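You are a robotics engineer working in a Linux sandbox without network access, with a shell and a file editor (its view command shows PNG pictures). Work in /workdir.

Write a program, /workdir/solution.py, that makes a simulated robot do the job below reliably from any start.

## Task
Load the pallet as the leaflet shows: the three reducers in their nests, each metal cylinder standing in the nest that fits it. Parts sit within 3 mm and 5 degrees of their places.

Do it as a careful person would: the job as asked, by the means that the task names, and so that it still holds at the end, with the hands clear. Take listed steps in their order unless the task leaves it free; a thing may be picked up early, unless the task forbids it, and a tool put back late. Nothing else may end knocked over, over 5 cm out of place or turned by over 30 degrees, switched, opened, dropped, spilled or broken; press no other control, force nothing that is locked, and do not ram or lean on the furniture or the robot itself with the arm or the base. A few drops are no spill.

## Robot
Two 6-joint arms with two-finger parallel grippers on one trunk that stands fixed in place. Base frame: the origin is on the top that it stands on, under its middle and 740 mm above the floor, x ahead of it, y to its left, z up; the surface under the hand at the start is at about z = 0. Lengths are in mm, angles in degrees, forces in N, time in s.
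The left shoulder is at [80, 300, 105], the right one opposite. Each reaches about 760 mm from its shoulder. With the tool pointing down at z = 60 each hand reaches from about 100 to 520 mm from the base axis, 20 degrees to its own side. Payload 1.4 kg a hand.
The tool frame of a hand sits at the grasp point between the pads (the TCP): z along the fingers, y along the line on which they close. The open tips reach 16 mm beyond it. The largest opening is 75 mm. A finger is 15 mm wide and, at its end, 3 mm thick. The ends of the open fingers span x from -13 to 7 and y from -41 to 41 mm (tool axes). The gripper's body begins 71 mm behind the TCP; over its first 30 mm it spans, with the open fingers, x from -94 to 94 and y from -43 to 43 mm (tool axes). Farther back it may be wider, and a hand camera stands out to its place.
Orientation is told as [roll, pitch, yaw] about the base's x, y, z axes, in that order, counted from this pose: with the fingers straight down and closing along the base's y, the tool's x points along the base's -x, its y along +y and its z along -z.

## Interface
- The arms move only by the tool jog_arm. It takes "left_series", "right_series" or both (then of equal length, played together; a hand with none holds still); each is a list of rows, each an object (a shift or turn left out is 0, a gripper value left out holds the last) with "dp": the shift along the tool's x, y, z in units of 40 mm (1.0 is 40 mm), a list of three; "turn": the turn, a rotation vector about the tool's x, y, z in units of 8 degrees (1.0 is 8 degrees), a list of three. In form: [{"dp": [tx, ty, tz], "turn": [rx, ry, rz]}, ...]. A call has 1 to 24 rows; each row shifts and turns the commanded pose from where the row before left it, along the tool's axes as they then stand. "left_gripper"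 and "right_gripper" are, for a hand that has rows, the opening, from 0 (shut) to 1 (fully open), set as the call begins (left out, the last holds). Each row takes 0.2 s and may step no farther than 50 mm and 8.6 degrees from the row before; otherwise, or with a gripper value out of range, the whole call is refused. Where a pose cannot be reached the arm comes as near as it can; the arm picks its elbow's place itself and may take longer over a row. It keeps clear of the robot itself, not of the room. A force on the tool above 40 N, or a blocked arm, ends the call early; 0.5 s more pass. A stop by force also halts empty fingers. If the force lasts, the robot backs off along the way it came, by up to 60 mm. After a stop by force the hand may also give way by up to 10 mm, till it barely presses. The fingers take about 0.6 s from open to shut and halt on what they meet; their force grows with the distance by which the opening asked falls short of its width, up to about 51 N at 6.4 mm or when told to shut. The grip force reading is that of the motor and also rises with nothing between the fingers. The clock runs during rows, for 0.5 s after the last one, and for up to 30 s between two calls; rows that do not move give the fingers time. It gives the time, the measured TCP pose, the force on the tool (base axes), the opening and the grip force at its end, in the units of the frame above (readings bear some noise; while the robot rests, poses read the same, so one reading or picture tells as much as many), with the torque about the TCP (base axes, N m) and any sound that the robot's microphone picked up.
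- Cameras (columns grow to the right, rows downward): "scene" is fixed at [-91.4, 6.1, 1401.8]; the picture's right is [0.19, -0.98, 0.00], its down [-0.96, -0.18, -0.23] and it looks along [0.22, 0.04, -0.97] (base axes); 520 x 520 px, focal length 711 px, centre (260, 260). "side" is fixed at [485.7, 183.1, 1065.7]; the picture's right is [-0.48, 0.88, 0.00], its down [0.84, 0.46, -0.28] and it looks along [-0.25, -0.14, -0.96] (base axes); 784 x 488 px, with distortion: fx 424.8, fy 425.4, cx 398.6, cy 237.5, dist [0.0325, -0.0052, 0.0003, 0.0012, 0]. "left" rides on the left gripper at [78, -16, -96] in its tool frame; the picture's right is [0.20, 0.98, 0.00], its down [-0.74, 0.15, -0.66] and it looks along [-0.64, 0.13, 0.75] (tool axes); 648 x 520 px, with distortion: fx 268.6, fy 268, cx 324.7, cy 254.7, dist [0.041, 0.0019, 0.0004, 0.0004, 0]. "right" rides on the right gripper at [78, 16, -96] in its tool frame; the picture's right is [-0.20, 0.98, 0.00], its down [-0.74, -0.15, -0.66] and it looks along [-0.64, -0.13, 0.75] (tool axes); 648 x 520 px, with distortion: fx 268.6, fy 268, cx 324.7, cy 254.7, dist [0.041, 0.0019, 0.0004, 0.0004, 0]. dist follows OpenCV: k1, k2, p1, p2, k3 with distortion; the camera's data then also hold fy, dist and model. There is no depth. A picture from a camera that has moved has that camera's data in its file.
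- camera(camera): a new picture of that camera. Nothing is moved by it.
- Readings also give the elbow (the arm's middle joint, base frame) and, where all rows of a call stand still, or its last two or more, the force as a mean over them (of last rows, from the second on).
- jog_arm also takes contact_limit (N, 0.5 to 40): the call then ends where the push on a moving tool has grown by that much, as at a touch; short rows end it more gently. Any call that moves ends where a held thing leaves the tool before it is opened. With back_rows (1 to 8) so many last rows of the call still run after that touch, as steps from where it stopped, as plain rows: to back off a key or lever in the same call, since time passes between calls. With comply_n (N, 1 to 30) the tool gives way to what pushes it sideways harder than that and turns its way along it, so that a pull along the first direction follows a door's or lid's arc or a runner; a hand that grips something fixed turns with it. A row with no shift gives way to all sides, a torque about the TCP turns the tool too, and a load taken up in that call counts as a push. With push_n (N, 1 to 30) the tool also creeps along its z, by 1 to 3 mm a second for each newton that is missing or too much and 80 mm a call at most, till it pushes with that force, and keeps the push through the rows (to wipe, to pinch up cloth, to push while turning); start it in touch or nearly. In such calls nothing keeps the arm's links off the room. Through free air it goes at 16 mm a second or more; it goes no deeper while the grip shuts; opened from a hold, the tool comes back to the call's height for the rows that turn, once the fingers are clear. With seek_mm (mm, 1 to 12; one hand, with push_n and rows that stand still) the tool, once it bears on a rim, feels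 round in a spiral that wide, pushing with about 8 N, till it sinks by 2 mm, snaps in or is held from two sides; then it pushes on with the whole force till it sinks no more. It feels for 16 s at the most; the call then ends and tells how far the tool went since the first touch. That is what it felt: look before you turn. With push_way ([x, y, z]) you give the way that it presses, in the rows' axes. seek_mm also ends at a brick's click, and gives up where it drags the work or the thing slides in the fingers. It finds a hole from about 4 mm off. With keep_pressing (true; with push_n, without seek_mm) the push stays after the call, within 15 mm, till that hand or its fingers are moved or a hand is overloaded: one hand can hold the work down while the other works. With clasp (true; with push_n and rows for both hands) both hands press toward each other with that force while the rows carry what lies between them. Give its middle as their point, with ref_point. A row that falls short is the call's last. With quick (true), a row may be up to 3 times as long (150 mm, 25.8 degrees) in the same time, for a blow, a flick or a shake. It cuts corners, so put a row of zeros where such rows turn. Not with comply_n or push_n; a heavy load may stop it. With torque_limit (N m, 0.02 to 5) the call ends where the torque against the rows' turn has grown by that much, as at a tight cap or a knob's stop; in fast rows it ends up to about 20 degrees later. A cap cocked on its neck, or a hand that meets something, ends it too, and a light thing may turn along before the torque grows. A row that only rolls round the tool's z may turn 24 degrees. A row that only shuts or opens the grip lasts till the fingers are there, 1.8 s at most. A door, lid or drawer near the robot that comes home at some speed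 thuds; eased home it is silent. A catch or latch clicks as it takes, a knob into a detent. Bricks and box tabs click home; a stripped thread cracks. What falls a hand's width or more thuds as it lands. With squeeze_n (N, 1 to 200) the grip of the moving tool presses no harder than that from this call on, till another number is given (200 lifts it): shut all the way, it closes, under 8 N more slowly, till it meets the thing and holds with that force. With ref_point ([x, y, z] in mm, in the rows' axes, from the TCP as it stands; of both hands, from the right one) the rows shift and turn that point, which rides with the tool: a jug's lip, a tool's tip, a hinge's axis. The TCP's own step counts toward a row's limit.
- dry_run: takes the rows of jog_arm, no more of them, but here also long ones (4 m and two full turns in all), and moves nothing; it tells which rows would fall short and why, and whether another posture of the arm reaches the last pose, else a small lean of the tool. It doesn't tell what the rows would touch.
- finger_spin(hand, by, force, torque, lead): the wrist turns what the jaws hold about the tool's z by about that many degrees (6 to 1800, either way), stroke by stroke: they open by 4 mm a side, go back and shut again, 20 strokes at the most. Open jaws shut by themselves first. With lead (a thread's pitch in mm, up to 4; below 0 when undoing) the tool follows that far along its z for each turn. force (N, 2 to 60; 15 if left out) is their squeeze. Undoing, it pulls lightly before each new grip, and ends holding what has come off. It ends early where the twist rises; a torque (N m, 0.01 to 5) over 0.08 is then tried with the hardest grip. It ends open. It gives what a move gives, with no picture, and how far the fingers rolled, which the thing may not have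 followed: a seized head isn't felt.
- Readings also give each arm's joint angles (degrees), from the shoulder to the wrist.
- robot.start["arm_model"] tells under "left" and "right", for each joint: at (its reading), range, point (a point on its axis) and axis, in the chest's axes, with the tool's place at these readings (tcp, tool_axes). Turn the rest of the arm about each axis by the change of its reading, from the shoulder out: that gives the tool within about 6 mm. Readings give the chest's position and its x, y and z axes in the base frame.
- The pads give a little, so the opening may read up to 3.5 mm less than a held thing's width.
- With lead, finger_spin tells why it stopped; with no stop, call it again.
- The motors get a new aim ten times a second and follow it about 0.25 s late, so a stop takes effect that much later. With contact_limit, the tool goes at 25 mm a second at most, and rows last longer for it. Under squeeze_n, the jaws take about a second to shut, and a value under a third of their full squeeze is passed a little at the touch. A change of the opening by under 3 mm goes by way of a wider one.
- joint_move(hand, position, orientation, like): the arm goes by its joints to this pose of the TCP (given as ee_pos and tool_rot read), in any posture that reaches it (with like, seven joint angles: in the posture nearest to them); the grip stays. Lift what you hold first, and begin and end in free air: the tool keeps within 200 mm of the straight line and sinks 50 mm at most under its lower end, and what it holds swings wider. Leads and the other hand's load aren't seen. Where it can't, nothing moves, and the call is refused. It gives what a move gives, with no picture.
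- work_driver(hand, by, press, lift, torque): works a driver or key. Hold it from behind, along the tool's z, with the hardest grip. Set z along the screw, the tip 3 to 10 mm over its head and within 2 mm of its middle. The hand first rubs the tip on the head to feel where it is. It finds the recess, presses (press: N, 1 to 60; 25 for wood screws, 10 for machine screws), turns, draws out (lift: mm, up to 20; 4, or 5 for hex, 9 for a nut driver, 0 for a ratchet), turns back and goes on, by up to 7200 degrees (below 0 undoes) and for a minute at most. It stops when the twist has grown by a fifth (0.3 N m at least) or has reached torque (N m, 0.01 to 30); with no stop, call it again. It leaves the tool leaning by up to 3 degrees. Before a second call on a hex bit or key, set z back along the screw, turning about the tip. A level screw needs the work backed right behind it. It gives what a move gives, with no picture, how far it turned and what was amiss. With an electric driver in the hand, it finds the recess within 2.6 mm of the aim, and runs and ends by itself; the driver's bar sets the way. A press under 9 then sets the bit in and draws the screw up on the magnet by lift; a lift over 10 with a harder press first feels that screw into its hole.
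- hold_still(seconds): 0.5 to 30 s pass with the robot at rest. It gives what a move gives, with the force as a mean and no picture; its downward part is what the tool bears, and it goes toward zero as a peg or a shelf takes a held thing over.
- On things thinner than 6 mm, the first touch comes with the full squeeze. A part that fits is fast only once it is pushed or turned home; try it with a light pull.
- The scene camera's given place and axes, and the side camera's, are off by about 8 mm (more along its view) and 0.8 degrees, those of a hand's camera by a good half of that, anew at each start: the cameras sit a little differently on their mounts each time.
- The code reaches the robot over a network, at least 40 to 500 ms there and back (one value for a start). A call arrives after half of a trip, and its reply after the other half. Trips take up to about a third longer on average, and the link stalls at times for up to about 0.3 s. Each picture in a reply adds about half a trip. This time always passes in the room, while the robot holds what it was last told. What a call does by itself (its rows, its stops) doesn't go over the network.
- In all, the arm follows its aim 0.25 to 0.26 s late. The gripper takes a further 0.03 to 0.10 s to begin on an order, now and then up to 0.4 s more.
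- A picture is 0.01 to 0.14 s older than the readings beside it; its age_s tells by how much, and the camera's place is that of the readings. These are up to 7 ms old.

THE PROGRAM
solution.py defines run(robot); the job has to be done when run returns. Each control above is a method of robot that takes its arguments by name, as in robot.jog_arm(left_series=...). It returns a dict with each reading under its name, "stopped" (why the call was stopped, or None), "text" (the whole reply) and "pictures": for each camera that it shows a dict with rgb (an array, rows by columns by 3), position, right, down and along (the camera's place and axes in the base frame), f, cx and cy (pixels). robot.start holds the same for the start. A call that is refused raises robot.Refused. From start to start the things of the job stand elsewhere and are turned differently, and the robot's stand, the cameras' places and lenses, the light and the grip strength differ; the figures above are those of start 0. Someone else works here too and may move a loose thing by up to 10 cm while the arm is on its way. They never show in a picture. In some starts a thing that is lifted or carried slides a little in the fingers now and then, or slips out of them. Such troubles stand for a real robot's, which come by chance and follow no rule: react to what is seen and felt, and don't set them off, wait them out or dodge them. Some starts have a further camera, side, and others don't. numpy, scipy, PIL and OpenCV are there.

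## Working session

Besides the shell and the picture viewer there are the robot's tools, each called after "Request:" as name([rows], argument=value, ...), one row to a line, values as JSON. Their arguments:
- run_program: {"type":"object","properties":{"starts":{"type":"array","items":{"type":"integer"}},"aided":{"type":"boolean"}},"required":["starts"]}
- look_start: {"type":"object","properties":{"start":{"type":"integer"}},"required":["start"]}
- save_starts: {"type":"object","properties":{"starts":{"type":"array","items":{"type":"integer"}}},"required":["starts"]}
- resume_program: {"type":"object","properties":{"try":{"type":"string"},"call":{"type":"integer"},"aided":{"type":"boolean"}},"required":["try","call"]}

Start 0 reads:
time: 0.0
left_ee_pos: [399.1, 292.7, 115.4]
left_tool_rot: [-1.2, -0.1, 0.4]
left_ft_force: [0.4, 0.3, -0.5]
left_wrist_torque: [-0.03, -0.03, 0.0]
left_grip_width: 75.1
left_grip_force: 0.0
left_joint angles: [0.5, 24.8, 0.0, 76.5, 78.6, 88.8, 0.9]
left_elbow: [190.9, 298.9, 344.9]
right_ee_pos: [400.5, -292.9, 122.1]
right_tool_rot: [1.3, 0.3, -0.4]
right_ft_force: [0.6, -0.1, -0.4]
right_wrist_torque: [0.01, -0.01, 0.01]
right_grip_width: 75.1
right_grip_force: 0.1
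right_joint angles: [0.5, 25.6, 0.0, 73.9, 80.8, 88.7, 0.9]
right_elbow: [194.2, -299.0, 343.0]
chest position: [-0.1, -0.1, 105.0]
chest axes: [[1.0, 0.0, 0.0], [0.0, 1.0, 0.0], [0.0, 0.0, 1.0]]
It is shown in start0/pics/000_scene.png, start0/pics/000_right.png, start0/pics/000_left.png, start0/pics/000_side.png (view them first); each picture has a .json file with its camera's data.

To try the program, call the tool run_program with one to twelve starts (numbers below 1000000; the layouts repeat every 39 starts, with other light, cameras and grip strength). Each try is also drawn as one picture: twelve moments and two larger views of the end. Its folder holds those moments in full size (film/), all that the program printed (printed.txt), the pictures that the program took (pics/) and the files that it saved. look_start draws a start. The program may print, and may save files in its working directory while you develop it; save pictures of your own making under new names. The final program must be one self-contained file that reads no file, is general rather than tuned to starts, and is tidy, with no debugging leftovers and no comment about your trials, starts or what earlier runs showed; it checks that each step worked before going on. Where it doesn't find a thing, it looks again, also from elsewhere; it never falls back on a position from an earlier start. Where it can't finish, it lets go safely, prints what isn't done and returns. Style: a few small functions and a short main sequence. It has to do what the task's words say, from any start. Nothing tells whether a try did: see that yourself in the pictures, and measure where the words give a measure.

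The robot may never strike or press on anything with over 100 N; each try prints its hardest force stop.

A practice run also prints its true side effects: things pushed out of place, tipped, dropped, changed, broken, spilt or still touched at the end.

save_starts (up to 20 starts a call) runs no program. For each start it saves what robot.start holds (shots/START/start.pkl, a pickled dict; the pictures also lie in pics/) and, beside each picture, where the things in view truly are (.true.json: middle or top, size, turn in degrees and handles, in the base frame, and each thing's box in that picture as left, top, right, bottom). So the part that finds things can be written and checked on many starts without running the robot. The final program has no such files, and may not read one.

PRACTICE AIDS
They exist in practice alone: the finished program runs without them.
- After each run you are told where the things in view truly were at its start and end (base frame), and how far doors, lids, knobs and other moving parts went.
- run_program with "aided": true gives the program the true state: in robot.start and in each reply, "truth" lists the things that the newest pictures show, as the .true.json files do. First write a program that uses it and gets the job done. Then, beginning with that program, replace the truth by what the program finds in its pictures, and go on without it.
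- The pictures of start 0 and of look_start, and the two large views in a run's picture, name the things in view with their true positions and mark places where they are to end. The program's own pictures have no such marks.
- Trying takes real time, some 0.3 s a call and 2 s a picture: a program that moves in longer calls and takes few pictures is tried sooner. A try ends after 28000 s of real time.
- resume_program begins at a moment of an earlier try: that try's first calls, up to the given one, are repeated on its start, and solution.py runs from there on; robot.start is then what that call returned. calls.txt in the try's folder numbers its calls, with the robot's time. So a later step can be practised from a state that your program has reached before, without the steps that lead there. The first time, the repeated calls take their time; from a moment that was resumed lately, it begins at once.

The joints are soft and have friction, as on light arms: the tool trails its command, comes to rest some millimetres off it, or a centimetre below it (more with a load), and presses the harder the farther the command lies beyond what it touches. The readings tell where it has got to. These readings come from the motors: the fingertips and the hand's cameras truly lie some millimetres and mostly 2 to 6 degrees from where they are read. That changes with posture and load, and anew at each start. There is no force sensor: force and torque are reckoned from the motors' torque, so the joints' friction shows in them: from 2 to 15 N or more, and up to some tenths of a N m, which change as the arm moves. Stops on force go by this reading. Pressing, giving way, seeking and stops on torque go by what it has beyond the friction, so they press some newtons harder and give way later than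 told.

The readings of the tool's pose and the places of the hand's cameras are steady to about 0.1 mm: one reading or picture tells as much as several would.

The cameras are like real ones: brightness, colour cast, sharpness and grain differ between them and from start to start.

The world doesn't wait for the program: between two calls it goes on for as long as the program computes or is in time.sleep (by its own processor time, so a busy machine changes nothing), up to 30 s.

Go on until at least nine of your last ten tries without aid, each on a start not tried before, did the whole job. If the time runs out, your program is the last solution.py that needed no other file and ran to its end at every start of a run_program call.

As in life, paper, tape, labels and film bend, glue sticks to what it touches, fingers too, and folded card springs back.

```bash
cd /workdir; ls -laR . | head -50; for f in start0/pics/*.json; do echo $f; cat $f; echo; done; nproc; free -g; python3 -c "import cv2, scipy, numpy; print(cv2.__version__, scipy.__version__, numpy.__version__)"; python3 --version
```

```text
.:
total 16
drwxr-xr-x  4 agent agent 4096 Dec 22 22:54 .
drwxr-xr-x 22 root  root  4096 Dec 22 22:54 ..
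drwxr-xr-x  2 agent agent 4096 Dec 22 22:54 pics
drwxr-xr-x  3 agent agent 4096 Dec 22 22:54 start0

./pics:
total 8
drwxr-xr-x 2 agent agent 4096 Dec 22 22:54 .
drwxr-xr-x 4 agent agent 4096 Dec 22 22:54 ..

./start0:
total 12
drwxr-xr-x 3 agent agent 4096 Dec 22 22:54 .
drwxr-xr-x 4 agent agent 4096 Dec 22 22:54 ..
drwxr-xr-x 2 agent agent 4096 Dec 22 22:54 pics

./start0/pics:
total 2056
drwxr-xr-x 2 agent agent   4096 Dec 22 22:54 .
drwxr-xr-x 3 agent agent   4096 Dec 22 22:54 ..
-rw-r--r-- 1 agent agent    269 Jan  1  1970 000_left.json
-rw-r--r-- 1 agent agent 517281 Jan  1  1970 000_left.png
-rw-r--r-- 1 agent agent    271 Jan  1  1970 000_right.json
-rw-r--r-- 1 agent agent 509215 Jan  1  1970 000_right.png
-rw-r--r-- 1 agent agent    193 Jan  1  1970 000_scene.json
-rw-r--r-- 1 agent agent 462141 Jan  1  1970 000_scene.png
-rw-r--r-- 1 agent agent    274 Jan  1  1970 000_side.json
-rw-r--r-- 1 agent agent 582952 Jan  1  1970 000_side.png
start0/pics/000_left.json
{"position": [320.9, 278.2, 212.1], "right": [-0.2097, 0.9776, -0.0196], "down": [0.7361, 0.171, 0.655], "along": [0.6436, 0.123, -0.7554], "f": 268.6, "cx": 324.7, "cy": 254.7, "fy": 268.0, "dist": [0.041, 0.0019, 0.0004, 0.0004, 0], "model": "radial", "age_s": 0.036}
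start0/pics/000_right.json
{"position": [322.0, -277.6, 219.3], "right": [0.2096, 0.9776, 0.0216], "down": [0.7406, -0.1731, 0.6493], "along": [0.6385, -0.12, -0.7603], "f": 268.6, "cx": 324.7, "cy": 254.7, "fy": 268.0, "dist": [0.041, 0.0019, 0.0004, 0.0004, 0], "model": "radial", "age_s": 0.043}
start0/pics/000_scene.json
{"position": [-91.4, 6.1, 1401.8], "right": [0.1869, -0.9824, 0.0], "down": [-0.9564, -0.1819, -0.2283], "along": [0.2243, 0.0427, -0.9736], "f": 710.8, "cx": 260.0, "cy": 260.0, "age_s": 0.02}
start0/pics/000_side.json
{"position": [485.7, 183.1, 1065.7], "right": [-0.4801, 0.8772, 0.0], "down": [0.8417, 0.4606, -0.2819], "along": [-0.2472, -0.1353, -0.9595], "f": 424.8, "cx": 398.6, "cy": 237.5, "fy": 425.4, "dist": [0.0325, -0.0052, 0.0003, 0.0012, 0], "model": "radial", "age_s": 0.043}
2
               total        used        free      shared  buff/cache   available
Mem:               3           0           3           0           0           3
Swap:              0           0           0
4.12.0 1.16.1 2.3.5
Python 3.13.15
```

View /workdir/start0/pics/000_scene.png

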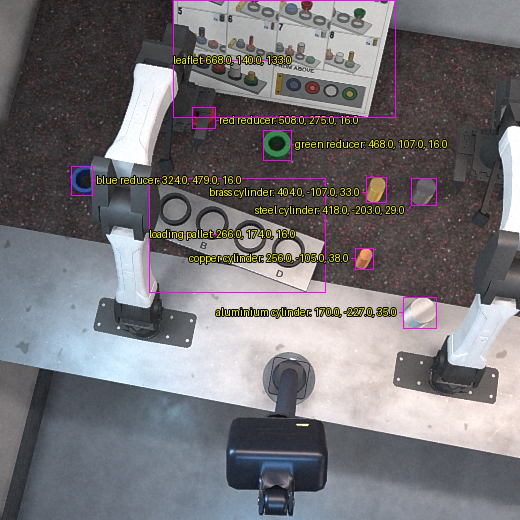

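View /workdir/start0/pics/000_right.png

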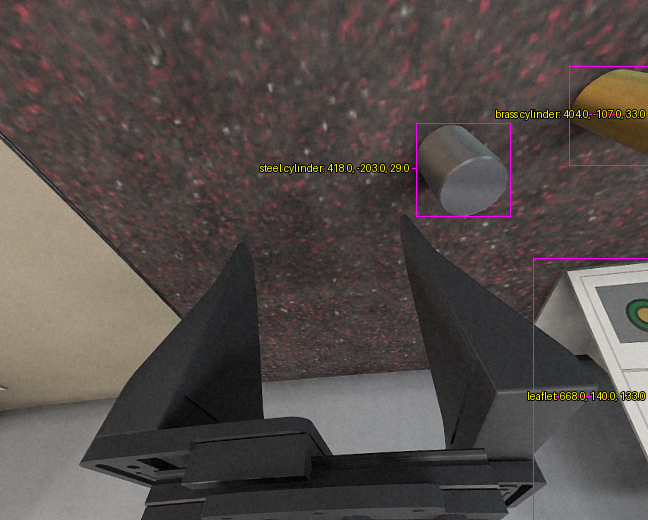

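View /workdir/start0/pics/000_left.png

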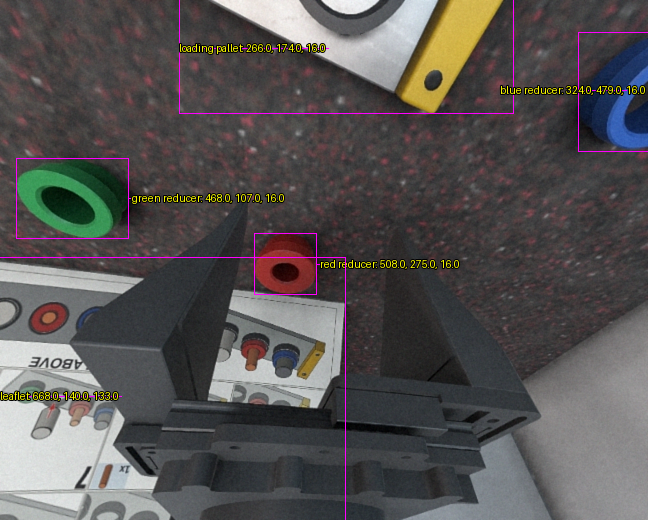

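View /workdir/start0/pics/000_side.png

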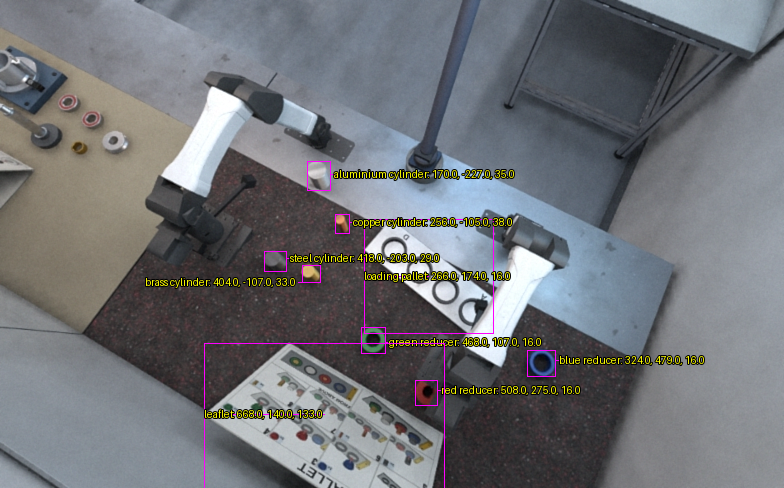

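Request:
save_starts(starts=[0,1,2,3,4,5,6,7,8,9,10,11,12,13,14,15,16,17,18,19])

```text
shots/0: start.pkl, pics/000_scene.true.json, pics/000_right.true.json, pics/000_left.true.json, pics/000_side.true.json
shots/1: start.pkl, pics/000_scene.true.json, pics/000_right.true.json, pics/000_left.true.json, pics/000_side.true.json
shots/2: start.pkl, pics/000_scene.true.json, pics/000_right.true.json, pics/000_left.true.json, pics/000_side.true.json
shots/3: start.pkl, pics/000_scene.true.json, pics/000_right.true.json, pics/000_left.true.json, pics/000_side.true.json
shots/4: start.pkl, pics/000_scene.true.json, pics/000_right.true.json, pics/000_left.true.json, pics/000_side.true.json
shots/5: start.pkl, pics/000_scene.true.json, pics/000_right.true.json, pics/000_left.true.json, pics/000_side.true.json
shots/6: start.pkl, pics/000_scene.true.json, pics/000_right.true.json, pics/000_left.true.json, pics/000_side.true.json
shots/7: start.pkl, pics/000_scene.true.json, pics/000_right.true.json, pics/000_left.true.json, pics/000_side.true.json
shots/8: start.pkl, pics/000_scene.true.json, pics/000_right.true.json, pics/000_left.true.json, pics/000_side.true.json
shots/9: start.pkl, pics/000_scene.true.json, pics/000_right.true.json, pics/000_left.true.json, pics/000_side.true.json
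shots/10: start.pkl, pics/000_scene.true.json, pics/000_right.true.json, pics/000_left.true.json, pics/000_side.true.json
shots/11: start.pkl, pics/000_scene.true.json, pics/000_right.true.json, pics/000_left.true.json, pics/000_side.true.json
shots/12: start.pkl, pics/000_scene.true.json, pics/000_right.true.json, pics/000_left.true.json, pics/000_side.true.json
shots/13: start.pkl, pics/000_scene.true.json, pics/000_right.true.json, pics/000_left.true.json, pics/000_side.true.json
shots/14: start.pkl, pics/000_scene.true.json, pics/000_right.true.json, pics/000_left.true.json, pics/000_side.true.json
shots/15: start.pkl, pics/000_scene.true.json, pics/000_right.true.json, pics/000_left.true.json, pics/000_side.true.json
shots/16: start.pkl, pics/000_scene.true.json, pics/000_right.true.json, pics/000_left.true.json, pics/000_side.true.json
shots/17: start.pkl, pics/000_scene.true.json, pics/000_right.true.json, pics/000_left.true.json, pics/000_side.true.json
shots/18: start.pkl, pics/000_scene.true.json, pics/000_right.true.json, pics/000_left.true.json, pics/000_side.true.json
shots/19: start.pkl, pics/000_scene.true.json, pics/000_right.true.json, pics/000_left.true.json, pics/000_side.true.json
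```

Request:
save_starts(starts=[20,21,22,23,24,25,26,27,28,29,30,31,32,33,34,35,36,37,38,39])

```text
shots/20: start.pkl, pics/000_scene.true.json, pics/000_right.true.json, pics/000_left.true.json, pics/000_side.true.json
shots/21: start.pkl, pics/000_scene.true.json, pics/000_right.true.json, pics/000_left.true.json, pics/000_side.true.json
shots/22: start.pkl, pics/000_scene.true.json, pics/000_right.true.json, pics/000_left.true.json, pics/000_side.true.json
shots/23: start.pkl, pics/000_scene.true.json, pics/000_right.true.json, pics/000_left.true.json, pics/000_side.true.json
shots/24: start.pkl, pics/000_scene.true.json, pics/000_right.true.json, pics/000_left.true.json, pics/000_side.true.json
shots/25: start.pkl, pics/000_scene.true.json, pics/000_right.true.json, pics/000_left.true.json, pics/000_side.true.json
shots/26: start.pkl, pics/000_scene.true.json, pics/000_right.true.json, pics/000_left.true.json, pics/000_side.true.json
shots/27: start.pkl, pics/000_scene.true.json, pics/000_right.true.json, pics/000_left.true.json, pics/000_side.true.json
shots/28: start.pkl, pics/000_scene.true.json, pics/000_right.true.json, pics/000_left.true.json, pics/000_side.true.json
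shots/29: start.pkl, pics/000_scene.true.json, pics/000_right.true.json, pics/000_left.true.json, pics/000_side.true.json
shots/30: start.pkl, pics/000_scene.true.json, pics/000_right.true.json, pics/000_left.true.json, pics/000_side.true.json
shots/31: start.pkl, pics/000_scene.true.json, pics/000_right.true.json, pics/000_left.true.json, pics/000_side.true.json
shots/32: start.pkl, pics/000_scene.true.json, pics/000_right.true.json, pics/000_left.true.json, pics/000_side.true.json
shots/33: start.pkl, pics/000_scene.true.json, pics/000_right.true.json, pics/000_left.true.json, pics/000_side.true.json
shots/34: start.pkl, pics/000_scene.true.json, pics/000_right.true.json, pics/000_left.true.json, pics/000_side.true.json
shots/35: start.pkl, pics/000_scene.true.json, pics/000_right.true.json, pics/000_left.true.json, pics/000_side.true.json
shots/36: start.pkl, pics/000_scene.true.json, pics/000_right.true.json, pics/000_left.true.json, pics/000_side.true.json
shots/37: start.pkl, pics/000_scene.true.json, pics/000_right.true.json, pics/000_left.true.json, pics/000_side.true.json
shots/38: start.pkl, pics/000_scene.true.json, pics/000_right.true.json, pics/000_left.true.json, pics/000_side.true.json
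shots/39: start.pkl, pics/000_scene.true.json, pics/000_right.true.json, pics/000_left.true.json, pics/000_side.true.json
```

```bash
cd /workdir; ls shots/0 shots/0/pics; cat shots/0/pics/000_scene.true.json; echo; python3 -c "
import pickle
d=pickle.load(open('shots/0/start.pkl','rb'))
for k,v in d.items():
    if k=='pictures':
        for c,p in v.items(): print(c,{a:(b if a!='rgb' else b.shape) for a,b in p.items()})
    else: print(k,repr(v))
"
```

```text
shots/0:
pics
start.pkl

shots/0/pics:
000_left.json
000_left.png
000_left.true.json
000_right.json
000_right.png
000_right.true.json
000_scene.json
000_scene.png
000_scene.true.json
000_side.json
000_side.png
000_side.true.json
{"time_s": 0.0, "things": [{"name": "loading pallet", "centre": [266.0, 174.0, 16.0], "size": [385.0, 110.0, 32.0], "yaw": -101.0, "tilt": 0, "foot_top_z": [0.0, 32.0], "box": [149, 178, 325, 292]}, {"name": "blue reducer", "centre": [324.0, 479.0, 16.0], "size": [58.0, 58.0, 32.0], "yaw": -7.0, "tilt": 0, "foot_top_z": [0.0, 32.0], "box": [71, 166, 92, 195]}, {"name": "red reducer", "centre": [508.0, 275.0, 16.0], "size": [58.0, 58.0, 32.0], "yaw": -134.0, "tilt": 0, "foot_top_z": [0.0, 32.0], "box": [192, 107, 215, 128]}, {"name": "green reducer", "centre": [468.0, 107.0, 16.0], "size": [58.0, 58.0, 32.0], "yaw": -137.0, "tilt": 0, "foot_top_z": [0.0, 32.0], "box": [263, 130, 291, 160]}, {"name": "steel cylinder", "centre": [418.0, -203.0, 29.0], "size": [40.0, 40.0, 58.0], "yaw": -104.0, "tilt": 0, "foot_top_z": [0.0, 58.0], "box": [411, 178, 436, 205]}, {"name": "copper cylinder", "centre": [256.0, -105.0, 38.0], "size": [25.0, 25.0, 75.0], "yaw": -29.0, "tilt": 0, "foot_top_z": [0.0, 75.0], "box": [355, 248, 373, 269]}, {"name": "aluminium cylinder", "centre": [170.0, -227.0, 35.0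], "size": [50.0, 50.0, 70.0], "yaw": -46.0, "tilt": 0, "foot_top_z": [0.0, 70.0], "box": [403, 297, 436, 328]}, {"name": "brass cylinder", "centre": [404.0, -107.0, 33.0], "size": [32.0, 32.0, 65.0], "yaw": -137.0, "tilt": 0, "foot_top_z": [0.0, 65.0], "box": [366, 177, 386, 202]}, {"name": "leaflet", "centre": [668.0, 140.0, 133.0], "size": [420.0, 193.0, 265.0], "yaw": -90.0, "tilt": 0, "foot_top_z": [0.0, 265.0], "box": [173, 0, 395, 117]}]}
stopped None
text 'time: 0.0\nleft_ee_pos: [399.1, 292.7, 115.4]\nleft_tool_rot: [-1.2, -0.1, 0.4]\nleft_ft_force: [0.4, 0.3, -0.5]\nleft_wrist_torque: [-0.03, -0.03, 0.0]\nleft_grip_width: 75.1\nleft_grip_force: 0.0\nleft_joint angles: [0.5, 24.8, 0.0, 76.5, 78.6, 88.8, 0.9]\nleft_elbow: [190.9, 298.9, 344.9]\nright_ee_pos: [400.5, -292.9, 122.1]\nright_tool_rot: [1.3, 0.3, -0.4]\nright_ft_force: [0.6, -0.1, -0.4]\nright_wrist_torque: [0.01, -0.01, 0.01]\nright_grip_width: 75.1\nright_grip_force: 0.1\nright_joint angles: [0.5, 25.6, 0.0, 73.9, 80.8, 88.7, 0.9]\nright_elbow: [194.2, -299.0, 343.0]\nchest position: [-0.1, -0.1, 105.0]\nchest axes: [[1.0, 0.0, 0.0], [0.0, 1.0, 0.0], [0.0, 0.0, 1.0]]'
time 0.0
left_ee_pos [399.1, 292.7, 115.4]
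left_tool_rot [-1.2, -0.1, 0.4]
left_ft_force [0.4, 0.3, -0.5]
left_wrist_torque [-0.03, -0.03, 0.0]
left_grip_width 75.1
left_grip_force 0.0
left_joint angles [0.5, 24.8, 0.0, 76.5, 78.6, 88.8, 0.9]
left_elbow [190.9, 298.9, 344.9]
right_ee_pos [400.5, -292.9, 122.1]
right_tool_rot [1.3, 0.3, -0.4]
right_ft_force [0.6, -0.1, -0.4]
right_wrist_torque [0.01, -0.01, 0.01]
right_grip_width 75.1
right_grip_force 0.1
right_joint angles [0.5, 25.6, 0.0, 73.9, 80.8, 88.7, 0.9]
right_elbow [194.2, -299.0, 343.0]
chest position [-0.1, -0.1, 105.0]
chest axes [[1.0, 0.0, 0.0], [0.0, 1.0, 0.0], [0.0, 0.0, 1.0]]
scene {'position': array([ -91.4,    6.1, 1401.8]), 'right': array([ 0.1869, -0.9824,  0.    ]), 'down': array([-0.9564, -0.1819, -0.2283]), 'along': array([ 0.2243,  0.0427, -0.9736]), 'f': 710.8, 'cx': 260.0, 'cy': 260.0, 'age_s': 0.02, 'rgb': (520, 520, 3)}
right {'position': array([ 322. , -277.6,  219.3]), 'right': array([0.2096, 0.9776, 0.0216]), 'down': array([ 0.7406, -0.1731,  0.6493]), 'along': array([ 0.6385, -0.12  , -0.7603]), 'f': 268.6, 'cx': 324.7, 'cy': 254.7, 'fy': 268.0, 'dist': array([0.041 , 0.0019, 0.0004, 0.0004, 0.    ]), 'model': 'radial', 'age_s': 0.043, 'rgb': (520, 648, 3)}
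left {'position': array([320.9, 278.2, 212.1]), 'right': array([-0.2097,  0.9776, -0.0196]), 'down': array([0.7361, 0.171 , 0.655 ]), 'along': array([ 0.6436,  0.123 , -0.7554]), 'f': 268.6, 'cx': 324.7, 'cy': 254.7, 'fy': 268.0, 'dist': array([0.041 , 0.0019, 0.0004, 0.0004, 0.    ]), 'model': 'radial', 'age_s': 0.036, 'rgb': (520, 648, 3)}
side {'position': array([ 485.7,  183.1, 1065.7]), 'right': array([-0.4801,  0.8772,  0.    ]), 'down': array([ 0.8417,  0.4606, -0.2819]), 'along': array([-0.2472, -0.1353, -0.9595]), 'f': 424.8, 'cx': 398.6, 'cy': 237.5, 'fy': 425.4, 'dist': array([ 0.0325, -0.0052,  0.0003,  0.0012,  0.    ]), 'model': 'radial', 'age_s': 0.043, 'rgb': (488, 784, 3)}
arm_model {'left': {'at': [0.54, 24.79, 0.0, 76.48, 78.59, 88.85, 0.9], 'range': [[-148.0, 173.0], [-88.0, 118.0], [0.0, 0.0], [2.0, 175.0], [-88.0, 88.0], [2.0, 178.0], [-118.0, 118.0]], 'point': [[60.0, 300.0, -40.9], [80.0, 299.8, 0.0], [80.0, 299.8, 0.0], [190.7, 298.7, 239.7], [442.7, 296.4, 250.7], [482.3, 296.0, 176.8], [442.9, 295.7, 141.4]], 'axis': [[0.0, 0.0, -1.0], [0.0094, 1.0, 0.0], [0.0, 0.0, 0.0], [0.0094, 1.0, 0.0], [0.0094, 1.0, 0.0], [1.0, -0.0094, 0.0024], [-0.0023, 0.0201, 0.9998]], 'slides': [False, False, False, False, False, False, False], 'tcp': [399.2, 292.8, 10.3], 'tool_axes': [[-1.0, -0.0063, -0.0021], [-0.0063, 0.9998, -0.0202], [0.0023, -0.0201, -0.9998]]}, 'right': {'at': [0.47, 25.57, 0.0, 73.85, 80.82, 88.72, 0.89], 'range': [[-148.0, 173.0], [-88.0, 118.0], [0.0, 0.0], [2.0, 175.0], [-88.0, 88.0], [2.0, 178.0], [-118.0, 118.0]], 'point': [[60.0, -300.0, -40.9], [80.0, -299.8, 0.0], [80.0, -299.8, 0.0], [193.9, -298.9, 238.2], [445.4, -296.8, 257.3], [484.6, -296.5, 183.1], [445.0, -296.0, 148.0]], 'axis': [[0.0, 0.0, 1.0], [-0.0083, 1.0, 0.0], [0.0, 0.0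, 0.0], [-0.0083, 1.0, 0.0], [-0.0083, 1.0, 0.0], [-1.0, -0.0083, 0.0043], [-0.0045, 0.0223, -0.9997]], 'slides': [False, False, False, False, False, False, False], 'tcp': [400.4, -292.8, 17.2], 'tool_axes': [[-1.0, 0.0072, 0.0046], [0.0073, 0.9997, 0.0223], [-0.0045, 0.0223, -0.9997]]}}
```

```bash
cd /workdir; mkdir -p dev view; cat > dev/mont.py <<'E'
import pickle, numpy as np, cv2, sys, json
def load(s): return pickle.load(open(f'/workdir/shots/{s}/start.pkl','rb'))
if __name__=='__main__':
    for k in range(0,40,10):
        ims=[]
        for s in range(k,k+10):
            im=load(s)['pictures']['scene']['rgb'][:,:,::-1].copy()
            cv2.putText(im,str(s),(5,510),0,1,(0,255,255),2)
            ims.append(im)
        while len(ims)<12: ims.append(ims[0]*0)
        cv2.imwrite(f'/workdir/view/scene{k}.png',np.vstack([np.hstack(ims[i:i+4]) for i in (0,4,8)]))
    for s in range(40):
        d=load(s)
        T={}
        for c in d['pictures']:
            for t in json.load(open(f'/workdir/shots/{s}/pics/000_{c}.true.json'))['things']: T[t['name']]=t
        print(s,list(d['pictures']),np.round(d['pictures']['scene']['position']),d['pictures']['scene']['f'],d['left_ee_pos'],d['chest position'])
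        print('    ',' '.join(f"{n.split()[0][:4]}:{int(t['centre'][0])},{int(t['centre'][1])}"+(f"@{int(t['yaw'])}" if n.split()[0] in('loading','leaflet') else '')+f"/{int(t['size'][0])}x{int(t['size'][2])}" for n,t in sorted(T.items())))
E
python3 dev/mont.py
```

```text
0 ['scene', 'right', 'left', 'side'] [ -91.    6. 1402.] 710.8 [399.1, 292.7, 115.4] [-0.1, -0.1, 105.0]
     alum:170,-227/50x70 blue:324,479/58x32 bras:404,-107/32x65 copp:256,-105/25x75 gree:468,107/58x32 leaf:668,140@-90/420x265 load:266,174@-101/385x32 red:508,275/58x32 stee:418,-203/40x58
1 ['scene', 'right', 'left', 'side'] [ 630. -494.  943.] 447.5 [398.3, 291.8, 115.1] [-0.0, 0.1, 105.1]
     alum:281,-320/50x70 blue:493,12/58x32 bras:450,-457/32x65 copp:415,-393/25x75 gree:317,316/58x32 leaf:654,4@-87/420x265 load:254,-24@-107/385x32 red:254,419/58x32 stee:419,-67/40x58
2 ['scene', 'right', 'left', 'side'] [-286. -603. 1112.] 689.2 [397.8, 292.2, 116.4] [0.1, 0.2, 105.0]
     alum:123,154/50x70 belt:295,-676/58x20 blue:289,462/58x32 bras:186,-177/32x65 copp:326,-113/25x75 gree:500,494/58x32 leaf:621,162@-91/420x265 load:367,200@-72/385x32 red:183,550/58x32 stee:98,-101/40x58
3 ['scene', 'right', 'left', 'side'] [-160. -266.  906.] 585.5 [400.2, 292.4, 111.9] [0.0, 0.0, 105.1]
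     alum:259,-88/50x70 blue:110,472/58x32 bras:375,25/32x65 copp:275,180/25x75 gree:221,382/58x32 leaf:606,204@-88/420x265 load:415,298@86/385x32 red:307,637/58x32 stee:350,-45/40x58
4 ['scene', 'right', 'left', 'side'] [ -574. -1059.  1092.] 714.3 [399.3, 292.2, 116.6] [0.0, 0.1, 104.8]
     alum:209,-201/50x70 blue:541,323/58x32 bras:388,-200/32x65 copp:240,-301/25x75 gree:450,292/58x32 leaf:650,46@-96/420x265 load:319,55@40/385x32 red:341,295/58x32 stee:503,-296/40x58
5 ['scene', 'right', 'left', 'side'] [ 155. -954.  643.] 553.7 [399.6, 292.2, 129.0] [-0.1, 0.0, 105.0]
     alum:354,-251/50x70 blue:534,169/58x32 bras:301,-582/32x65 copp:379,-355/25x75 gree:269,196/58x32 leaf:641,-209@-84/420x265 load:280,20@10/385x32 red:457,309/58x32 stee:347,-414/40x58
6 ['scene', 'right', 'left', 'side'] [ 543. -670. 1129.] 714.3 [400.4, 292.5, 115.3] [0.0, -0.0, 104.9]
     alum:437,-193/50x70 blue:464,190/58x32 bras:434,-84/32x65 copp:160,-224/25x75 gree:181,483/58x32 leaf:643,190@-89/420x265 load:291,145@-95/385x32 red:451,304/58x32 stee:471,8/40x58
7 ['scene', 'right', 'left', 'side'] [-79. -10. 631.] 243.7 [399.9, 292.0, 115.4] [-0.1, -0.1, 105.0]
     alum:419,-61/50x70 blue:330,283/58x32 bras:171,-371/32x65 copp:359,-409/25x75 gree:187,278/58x32 leaf:623,-82@-86/420x265 load:266,-15@104/385x32 red:529,254/58x32 stee:302,-298/40x58
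8 ['scene', 'right', 'left', 'side'] [  -8. -408.  834.] 647.3 [400.7, 291.8, 124.6] [0.1, -0.3, 105.3]
     alum:434,-54/50x70 blue:446,237/58x32 bras:387,-211/32x65 copp:395,-153/25x75 gree:177,387/58x32 leaf:604,51@-88/420x265 load:306,108@-87/385x32 red:424,428/58x32 stee:428,107/40x58
9 ['scene', 'right', 'left', 'side'] [-218. -737.  652.] 528.6 [398.8, 291.7, 115.4] [-0.1, -0.0, 105.1]
     alum:240,-465/50x70 blue:163,123/58x32 bras:431,-414/32x65 copp:515,-361/25x75 gree:420,222/58x32 leaf:626,-92@-85/420x265 load:289,-45@18/385x32 red:306,299/58x32 stee:293,-231/40x58
10 ['scene', 'right', 'left', 'side'] [ 523. -348.  915.] 467.2 [399.5, 292.7, 125.1] [0.1, 0.1, 105.1]
     alum:408,-185/50x70 blue:455,225/58x32 bras:371,166/32x65 copp:423,7/25x75 gree:336,377/58x32 leaf:646,219@-94/420x265 load:195,57@-86/385x32 red:278,559/58x32 stee:482,-179/40x58
11 ['scene', 'right', 'left', 'side'] [-227. -431.  764.] 686.8 [398.7, 293.0, 125.4] [0.0, -0.1, 105.1]
     alum:395,35/50x70 blue:179,392/58x32 bras:300,-170/32x65 copp:381,-37/25x75 gree:366,481/58x32 leaf:545,74@-91/420x265 load:195,76@-94/385x32 red:340,269/58x32 stee:310,-3/40x58
12 ['scene', 'right', 'left', 'side'] [  150. -1016.  1103.] 623.5 [399.5, 291.8, 116.6] [0.0, -0.0, 105.1]
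     alum:441,-120/50x70 blue:185,288/58x32 bras:142,-555/32x65 copp:470,-303/25x75 gree:161,112/58x32 leaf:620,-156@-85/420x265 load:291,-101@-88/385x32 red:360,352/58x32 stee:310,-346/40x58
13 ['scene', 'right', 'left', 'side'] [ 220.  256. 1110.] 486.2 [398.5, 292.3, 115.4] [-0.2, 0.0, 104.9]
     alum:397,-64/50x70 blue:383,61/58x32 bras:380,-327/32x65 copp:399,-135/25x75 gree:232,524/58x32 leaf:652,111@-92/420x265 load:195,4@97/385x32 red:391,384/58x32 stee:493,2/40x58
14 ['scene', 'right', 'left', 'side'] [-325. -719. 1046.] 714.3 [398.2, 292.0, 124.9] [-0.1, -0.1, 104.9]
     alum:452,-368/50x70 blue:494,66/58x32 bras:530,-222/32x65 copp:453,-62/25x75 gree:367,538/58x32 leaf:666,54@-93/420x265 load:245,38@-101/385x32 red:451,302/58x32 stee:418,-5/40x58
15 ['scene', 'right', 'left', 'side'] [-144. -421.  901.] 505.8 [399.5, 293.2, 113.3] [-0.1, 0.2, 105.0]
     alum:276,-211/50x70 blue:482,251/58x32 bras:361,-416/32x65 copp:481,-338/25x75 gree:232,196/58x32 leaf:638,-84@-96/420x265 load:271,-31@170/385x32 red:377,202/58x32 stee:187,-412/40x58
16 ['scene', 'right', 'left', 'side'] [-565. -703. 1477.] 714.3 [400.8, 292.4, 125.0] [0.1, -0.2, 104.9]
     alum:456,32/50x70 blue:385,410/58x32 bras:492,-265/32x65 copp:343,-271/25x75 gree:441,155/58x32 leaf:619,91@-93/420x265 load:213,44@-110/385x32 red:328,302/58x32 stee:527,-329/40x58
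17 ['scene', 'right', 'left', 'side'] [-425. -605.  959.] 710.1 [399.1, 292.3, 115.8] [0.0, 0.1, 105.0]
     alum:443,-1/50x70 blue:263,380/58x32 bras:247,-357/32x65 copp:187,-239/25x75 gree:170,282/58x32 leaf:640,37@-93/420x265 load:324,113@-90/385x32 red:387,463/58x32 stee:337,-151/40x58
18 ['scene', 'right', 'left', 'side'] [-132. -423.  861.] 602.5 [399.8, 291.1, 115.1] [0.1, 0.1, 105.0]
     alum:159,-21/50x70 belt:345,-676/58x20 blue:513,226/58x32 bras:325,-88/32x65 copp:169,-178/25x75 gree:524,466/58x32 leaf:676,194@-90/420x265 load:255,119@171/385x32 red:276,455/58x32 stee:441,-31/40x58
19 ['scene', 'right', 'left', 'side'] [  34.  331. 1119.] 398.6 [399.5, 292.8, 127.4] [0.1, -0.1, 104.9]
     alum:200,-65/50x70 belt:295,-676/58x20 blue:162,547/58x32 bras:499,-163/32x65 copp:439,-117/25x75 gree:495,427/58x32 leaf:507,155@-90/420x265 load:226,189@74/385x32 red:362,652/58x32 stee:218,-155/40x58
20 ['scene', 'right', 'left', 'side'] [-267. -601.  662.] 571.8 [400.3, 291.8, 114.4] [-0.1, 0.2, 104.9]
     alum:394,75/50x70 blue:238,448/58x32 bras:50,-142/32x65 copp:525,-334/25x75 gree:314,350/58x32 leaf:577,123@-92/420x265 load:194,46@-86/385x32 red:360,175/58x32 stee:351,-78/40x58
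21 ['scene', 'right', 'left', 'side'] [-314. -705.  968.] 714.3 [398.9, 291.6, 119.3] [0.2, -0.0, 105.1]
     alum:170,-195/50x70 blue:284,513/58x32 bras:392,-204/32x65 copp:339,-210/25x75 gree:382,313/58x32 leaf:590,251@-82/420x265 load:214,166@-101/385x32 red:363,123/58x32 stee:437,-106/40x58
22 ['scene', 'right', 'left', 'side'] [ 187. -673. 1188.] 714.3 [400.2, 292.0, 115.5] [-0.0, -0.1, 105.1]
     alum:247,-252/50x70 blue:348,328/58x32 bras:434,-82/32x65 copp:289,-337/25x75 gree:239,476/58x32 leaf:578,98@-90/420x265 load:213,194@90/385x32 red:394,161/58x32 stee:418,38/40x58
23 ['scene', 'right', 'left', 'side'] [-153. -937. 1453.] 714.3 [400.3, 293.0, 114.5] [0.0, 0.1, 105.1]
     alum:404,-360/50x70 blue:436,368/58x32 bras:292,-277/32x65 copp:487,-286/25x75 gree:492,250/58x32 leaf:656,-8@-90/420x265 load:273,-25@86/385x32 red:318,417/58x32 stee:403,-210/40x58
24 ['scene', 'right', 'left', 'side'] [ 412. -412.  905.] 507.1 [400.5, 291.9, 126.8] [-0.1, -0.1, 105.0]
     alum:211,-137/50x70 blue:136,493/58x32 bras:432,-73/32x65 copp:560,-156/25x75 gree:459,214/58x32 leaf:637,281@-89/420x265 load:298,247@97/385x32 red:412,541/58x32 stee:132,-52/40x58
25 ['scene', 'right', 'left', 'side'] [-208. -417.  760.] 713.1 [399.9, 291.8, 119.3] [0.2, 0.0, 104.9]
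     alum:386,-17/50x70 blue:380,368/58x32 bras:423,-108/32x65 copp:175,20/25x75 gree:458,246/58x32 leaf:659,200@-88/420x265 load:222,127@-177/385x32 red:479,558/58x32 stee:494,169/40x58
26 ['scene', 'right', 'left', 'side'] [-124. -971.  989.] 714.3 [400.7, 292.7, 118.7] [0.0, 0.0, 105.1]
     alum:418,-199/50x70 blue:488,124/58x32 bras:433,-475/32x65 copp:391,-312/25x75 gree:120,72/58x32 leaf:603,-165@-94/420x265 load:266,-176@-78/385x32 red:368,275/58x32 stee:453,-70/40x58
27 ['scene', 'right', 'left', 'side'] [ -661. -1069.  1155.] 714.3 [399.3, 291.9, 113.5] [-0.1, 0.0, 105.1]
     alum:467,-227/50x70 blue:247,270/58x32 bras:356,-341/32x65 copp:346,-530/25x75 gree:433,-107/58x32 leaf:634,-78@-90/420x265 load:299,84@4/385x32 red:400,240/58x32 stee:445,-483/40x58
28 ['scene', 'right', 'left', 'side'] [-244. -466.  731.] 419.5 [398.4, 291.8, 113.1] [0.1, 0.0, 105.0]
     alum:111,56/50x70 belt:345,-626/58x20 blue:316,481/58x32 bras:472,3/32x65 copp:385,-135/25x75 gree:478,323/58x32 leaf:646,251@-89/420x265 load:313,225@86/385x32 red:168,552/58x32 stee:321,-149/40x58
29 ['scene', 'right', 'left', 'side'] [-184. -508.  756.] 442.0 [399.7, 292.7, 115.4] [0.1, 0.3, 105.0]
     alum:218,-98/50x70 blue:371,614/58x32 bras:368,-76/32x65 copp:462,115/25x75 gree:412,277/58x32 leaf:658,287@-91/420x265 load:265,258@-78/385x32 red:179,657/58x32 stee:335,16/40x58
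30 ['scene', 'right', 'left', 'side'] [-316. -743.  993.] 714.3 [400.4, 292.4, 115.7] [0.1, -0.1, 104.9]
     alum:435,17/50x70 blue:396,124/58x32 bras:471,-242/32x65 copp:419,-354/25x75 gree:165,317/58x32 leaf:615,94@-83/420x265 load:190,-5@84/385x32 red:355,328/58x32 stee:257,-286/40x58
31 ['scene', 'right', 'left', 'side'] [-123. -388.  869.] 524.4 [398.9, 292.6, 114.2] [-0.1, -0.0, 105.0]
     alum:339,-98/50x70 blue:367,564/58x32 bras:278,-5/32x65 copp:405,-46/25x75 gree:153,375/58x32 leaf:639,179@-91/420x265 load:409,222@-91/385x32 red:167,533/58x32 stee:223,57/40x58
32 ['scene', 'right', 'left', 'side'] [-114. -874.  878.] 714.3 [400.1, 292.8, 115.8] [-0.0, 0.1, 105.1]
     alum:458,-30/50x70 blue:454,210/58x32 bras:462,-175/32x65 copp:341,-227/25x75 gree:380,502/58x32 leaf:644,115@-83/420x265 load:289,57@-96/385x32 red:259,369/58x32 stee:470,-268/40x58
33 ['scene', 'right', 'left', 'side'] [-656. -448. 1509.] 714.3 [399.7, 291.9, 115.7] [0.1, -0.0, 105.0]
     alum:94,-79/50x70 blue:326,494/58x32 bras:236,-240/32x65 copp:324,-77/25x75 gree:500,317/58x32 leaf:581,18@-100/420x265 load:274,168@-58/385x32 red:216,512/58x32 stee:378,-135/40x58
34 ['scene', 'right', 'left', 'side'] [634. 534. 929.] 510.6 [398.6, 293.2, 115.3] [-0.1, -0.1, 105.0]
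     alum:258,-210/50x70 blue:449,138/58x32 bras:415,-192/32x65 copp:363,-244/25x75 gree:243,477/58x32 leaf:645,124@-91/420x265 load:279,49@97/385x32 red:488,262/58x32 stee:608,-190/40x58
35 ['scene', 'right', 'left', 'side'] [-210. -423.  784.] 509.7 [399.1, 293.2, 123.0] [0.2, 0.2, 105.0]
     alum:436,-105/50x70 blue:372,202/58x32 bras:396,42/32x65 copp:262,-230/25x75 gree:452,406/58x32 leaf:615,75@-88/420x265 load:244,84@-86/385x32 red:240,366/58x32 stee:276,-314/40x58
36 ['scene', 'right', 'left', 'side'] [ -509. -1662.  1338.] 714.3 [399.9, 292.3, 120.8] [0.1, 0.1, 105.1]
     alum:385,-103/50x70 blue:435,-207/58x32 bras:249,-84/32x65 copp:432,-427/25x75 gree:394,253/58x32 leaf:619,-182@-90/420x265 load:300,66@1/385x32 red:279,235/58x32 stee:352,-275/40x58
37 ['scene', 'right', 'left', 'side'] [673. 411. 822.] 542.6 [398.8, 292.9, 115.9] [0.0, -0.0, 105.1]
     alum:483,-140/50x70 blue:520,281/58x32 bras:481,-53/32x65 copp:439,-354/25x75 gree:443,125/58x32 leaf:667,-9@-92/420x265 load:213,4@113/385x32 red:290,323/58x32 stee:409,0/40x58
38 ['scene', 'right', 'left', 'side'] [-314. -392.  765.] 695.1 [399.2, 292.2, 115.6] [-0.2, 0.0, 104.9]
     alum:326,-178/50x70 blue:338,365/58x32 bras:387,233/32x65 copp:359,-52/25x75 gree:435,565/58x32 leaf:540,155@-89/420x265 load:190,161@91/385x32 red:409,457/58x32 stee:374,54/40x58
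39 ['scene', 'right', 'left', 'side'] [-220. -371.  811.] 547.7 [399.2, 292.7, 115.1] [0.0, 0.1, 104.8]
     alum:170,-227/50x70 blue:324,479/58x32 bras:404,-107/32x65 copp:256,-105/25x75 gree:468,107/58x32 leaf:668,140@-90/420x265 load:266,174@-101/385x32 red:508,275/58x32 stee:418,-203/40x58
```

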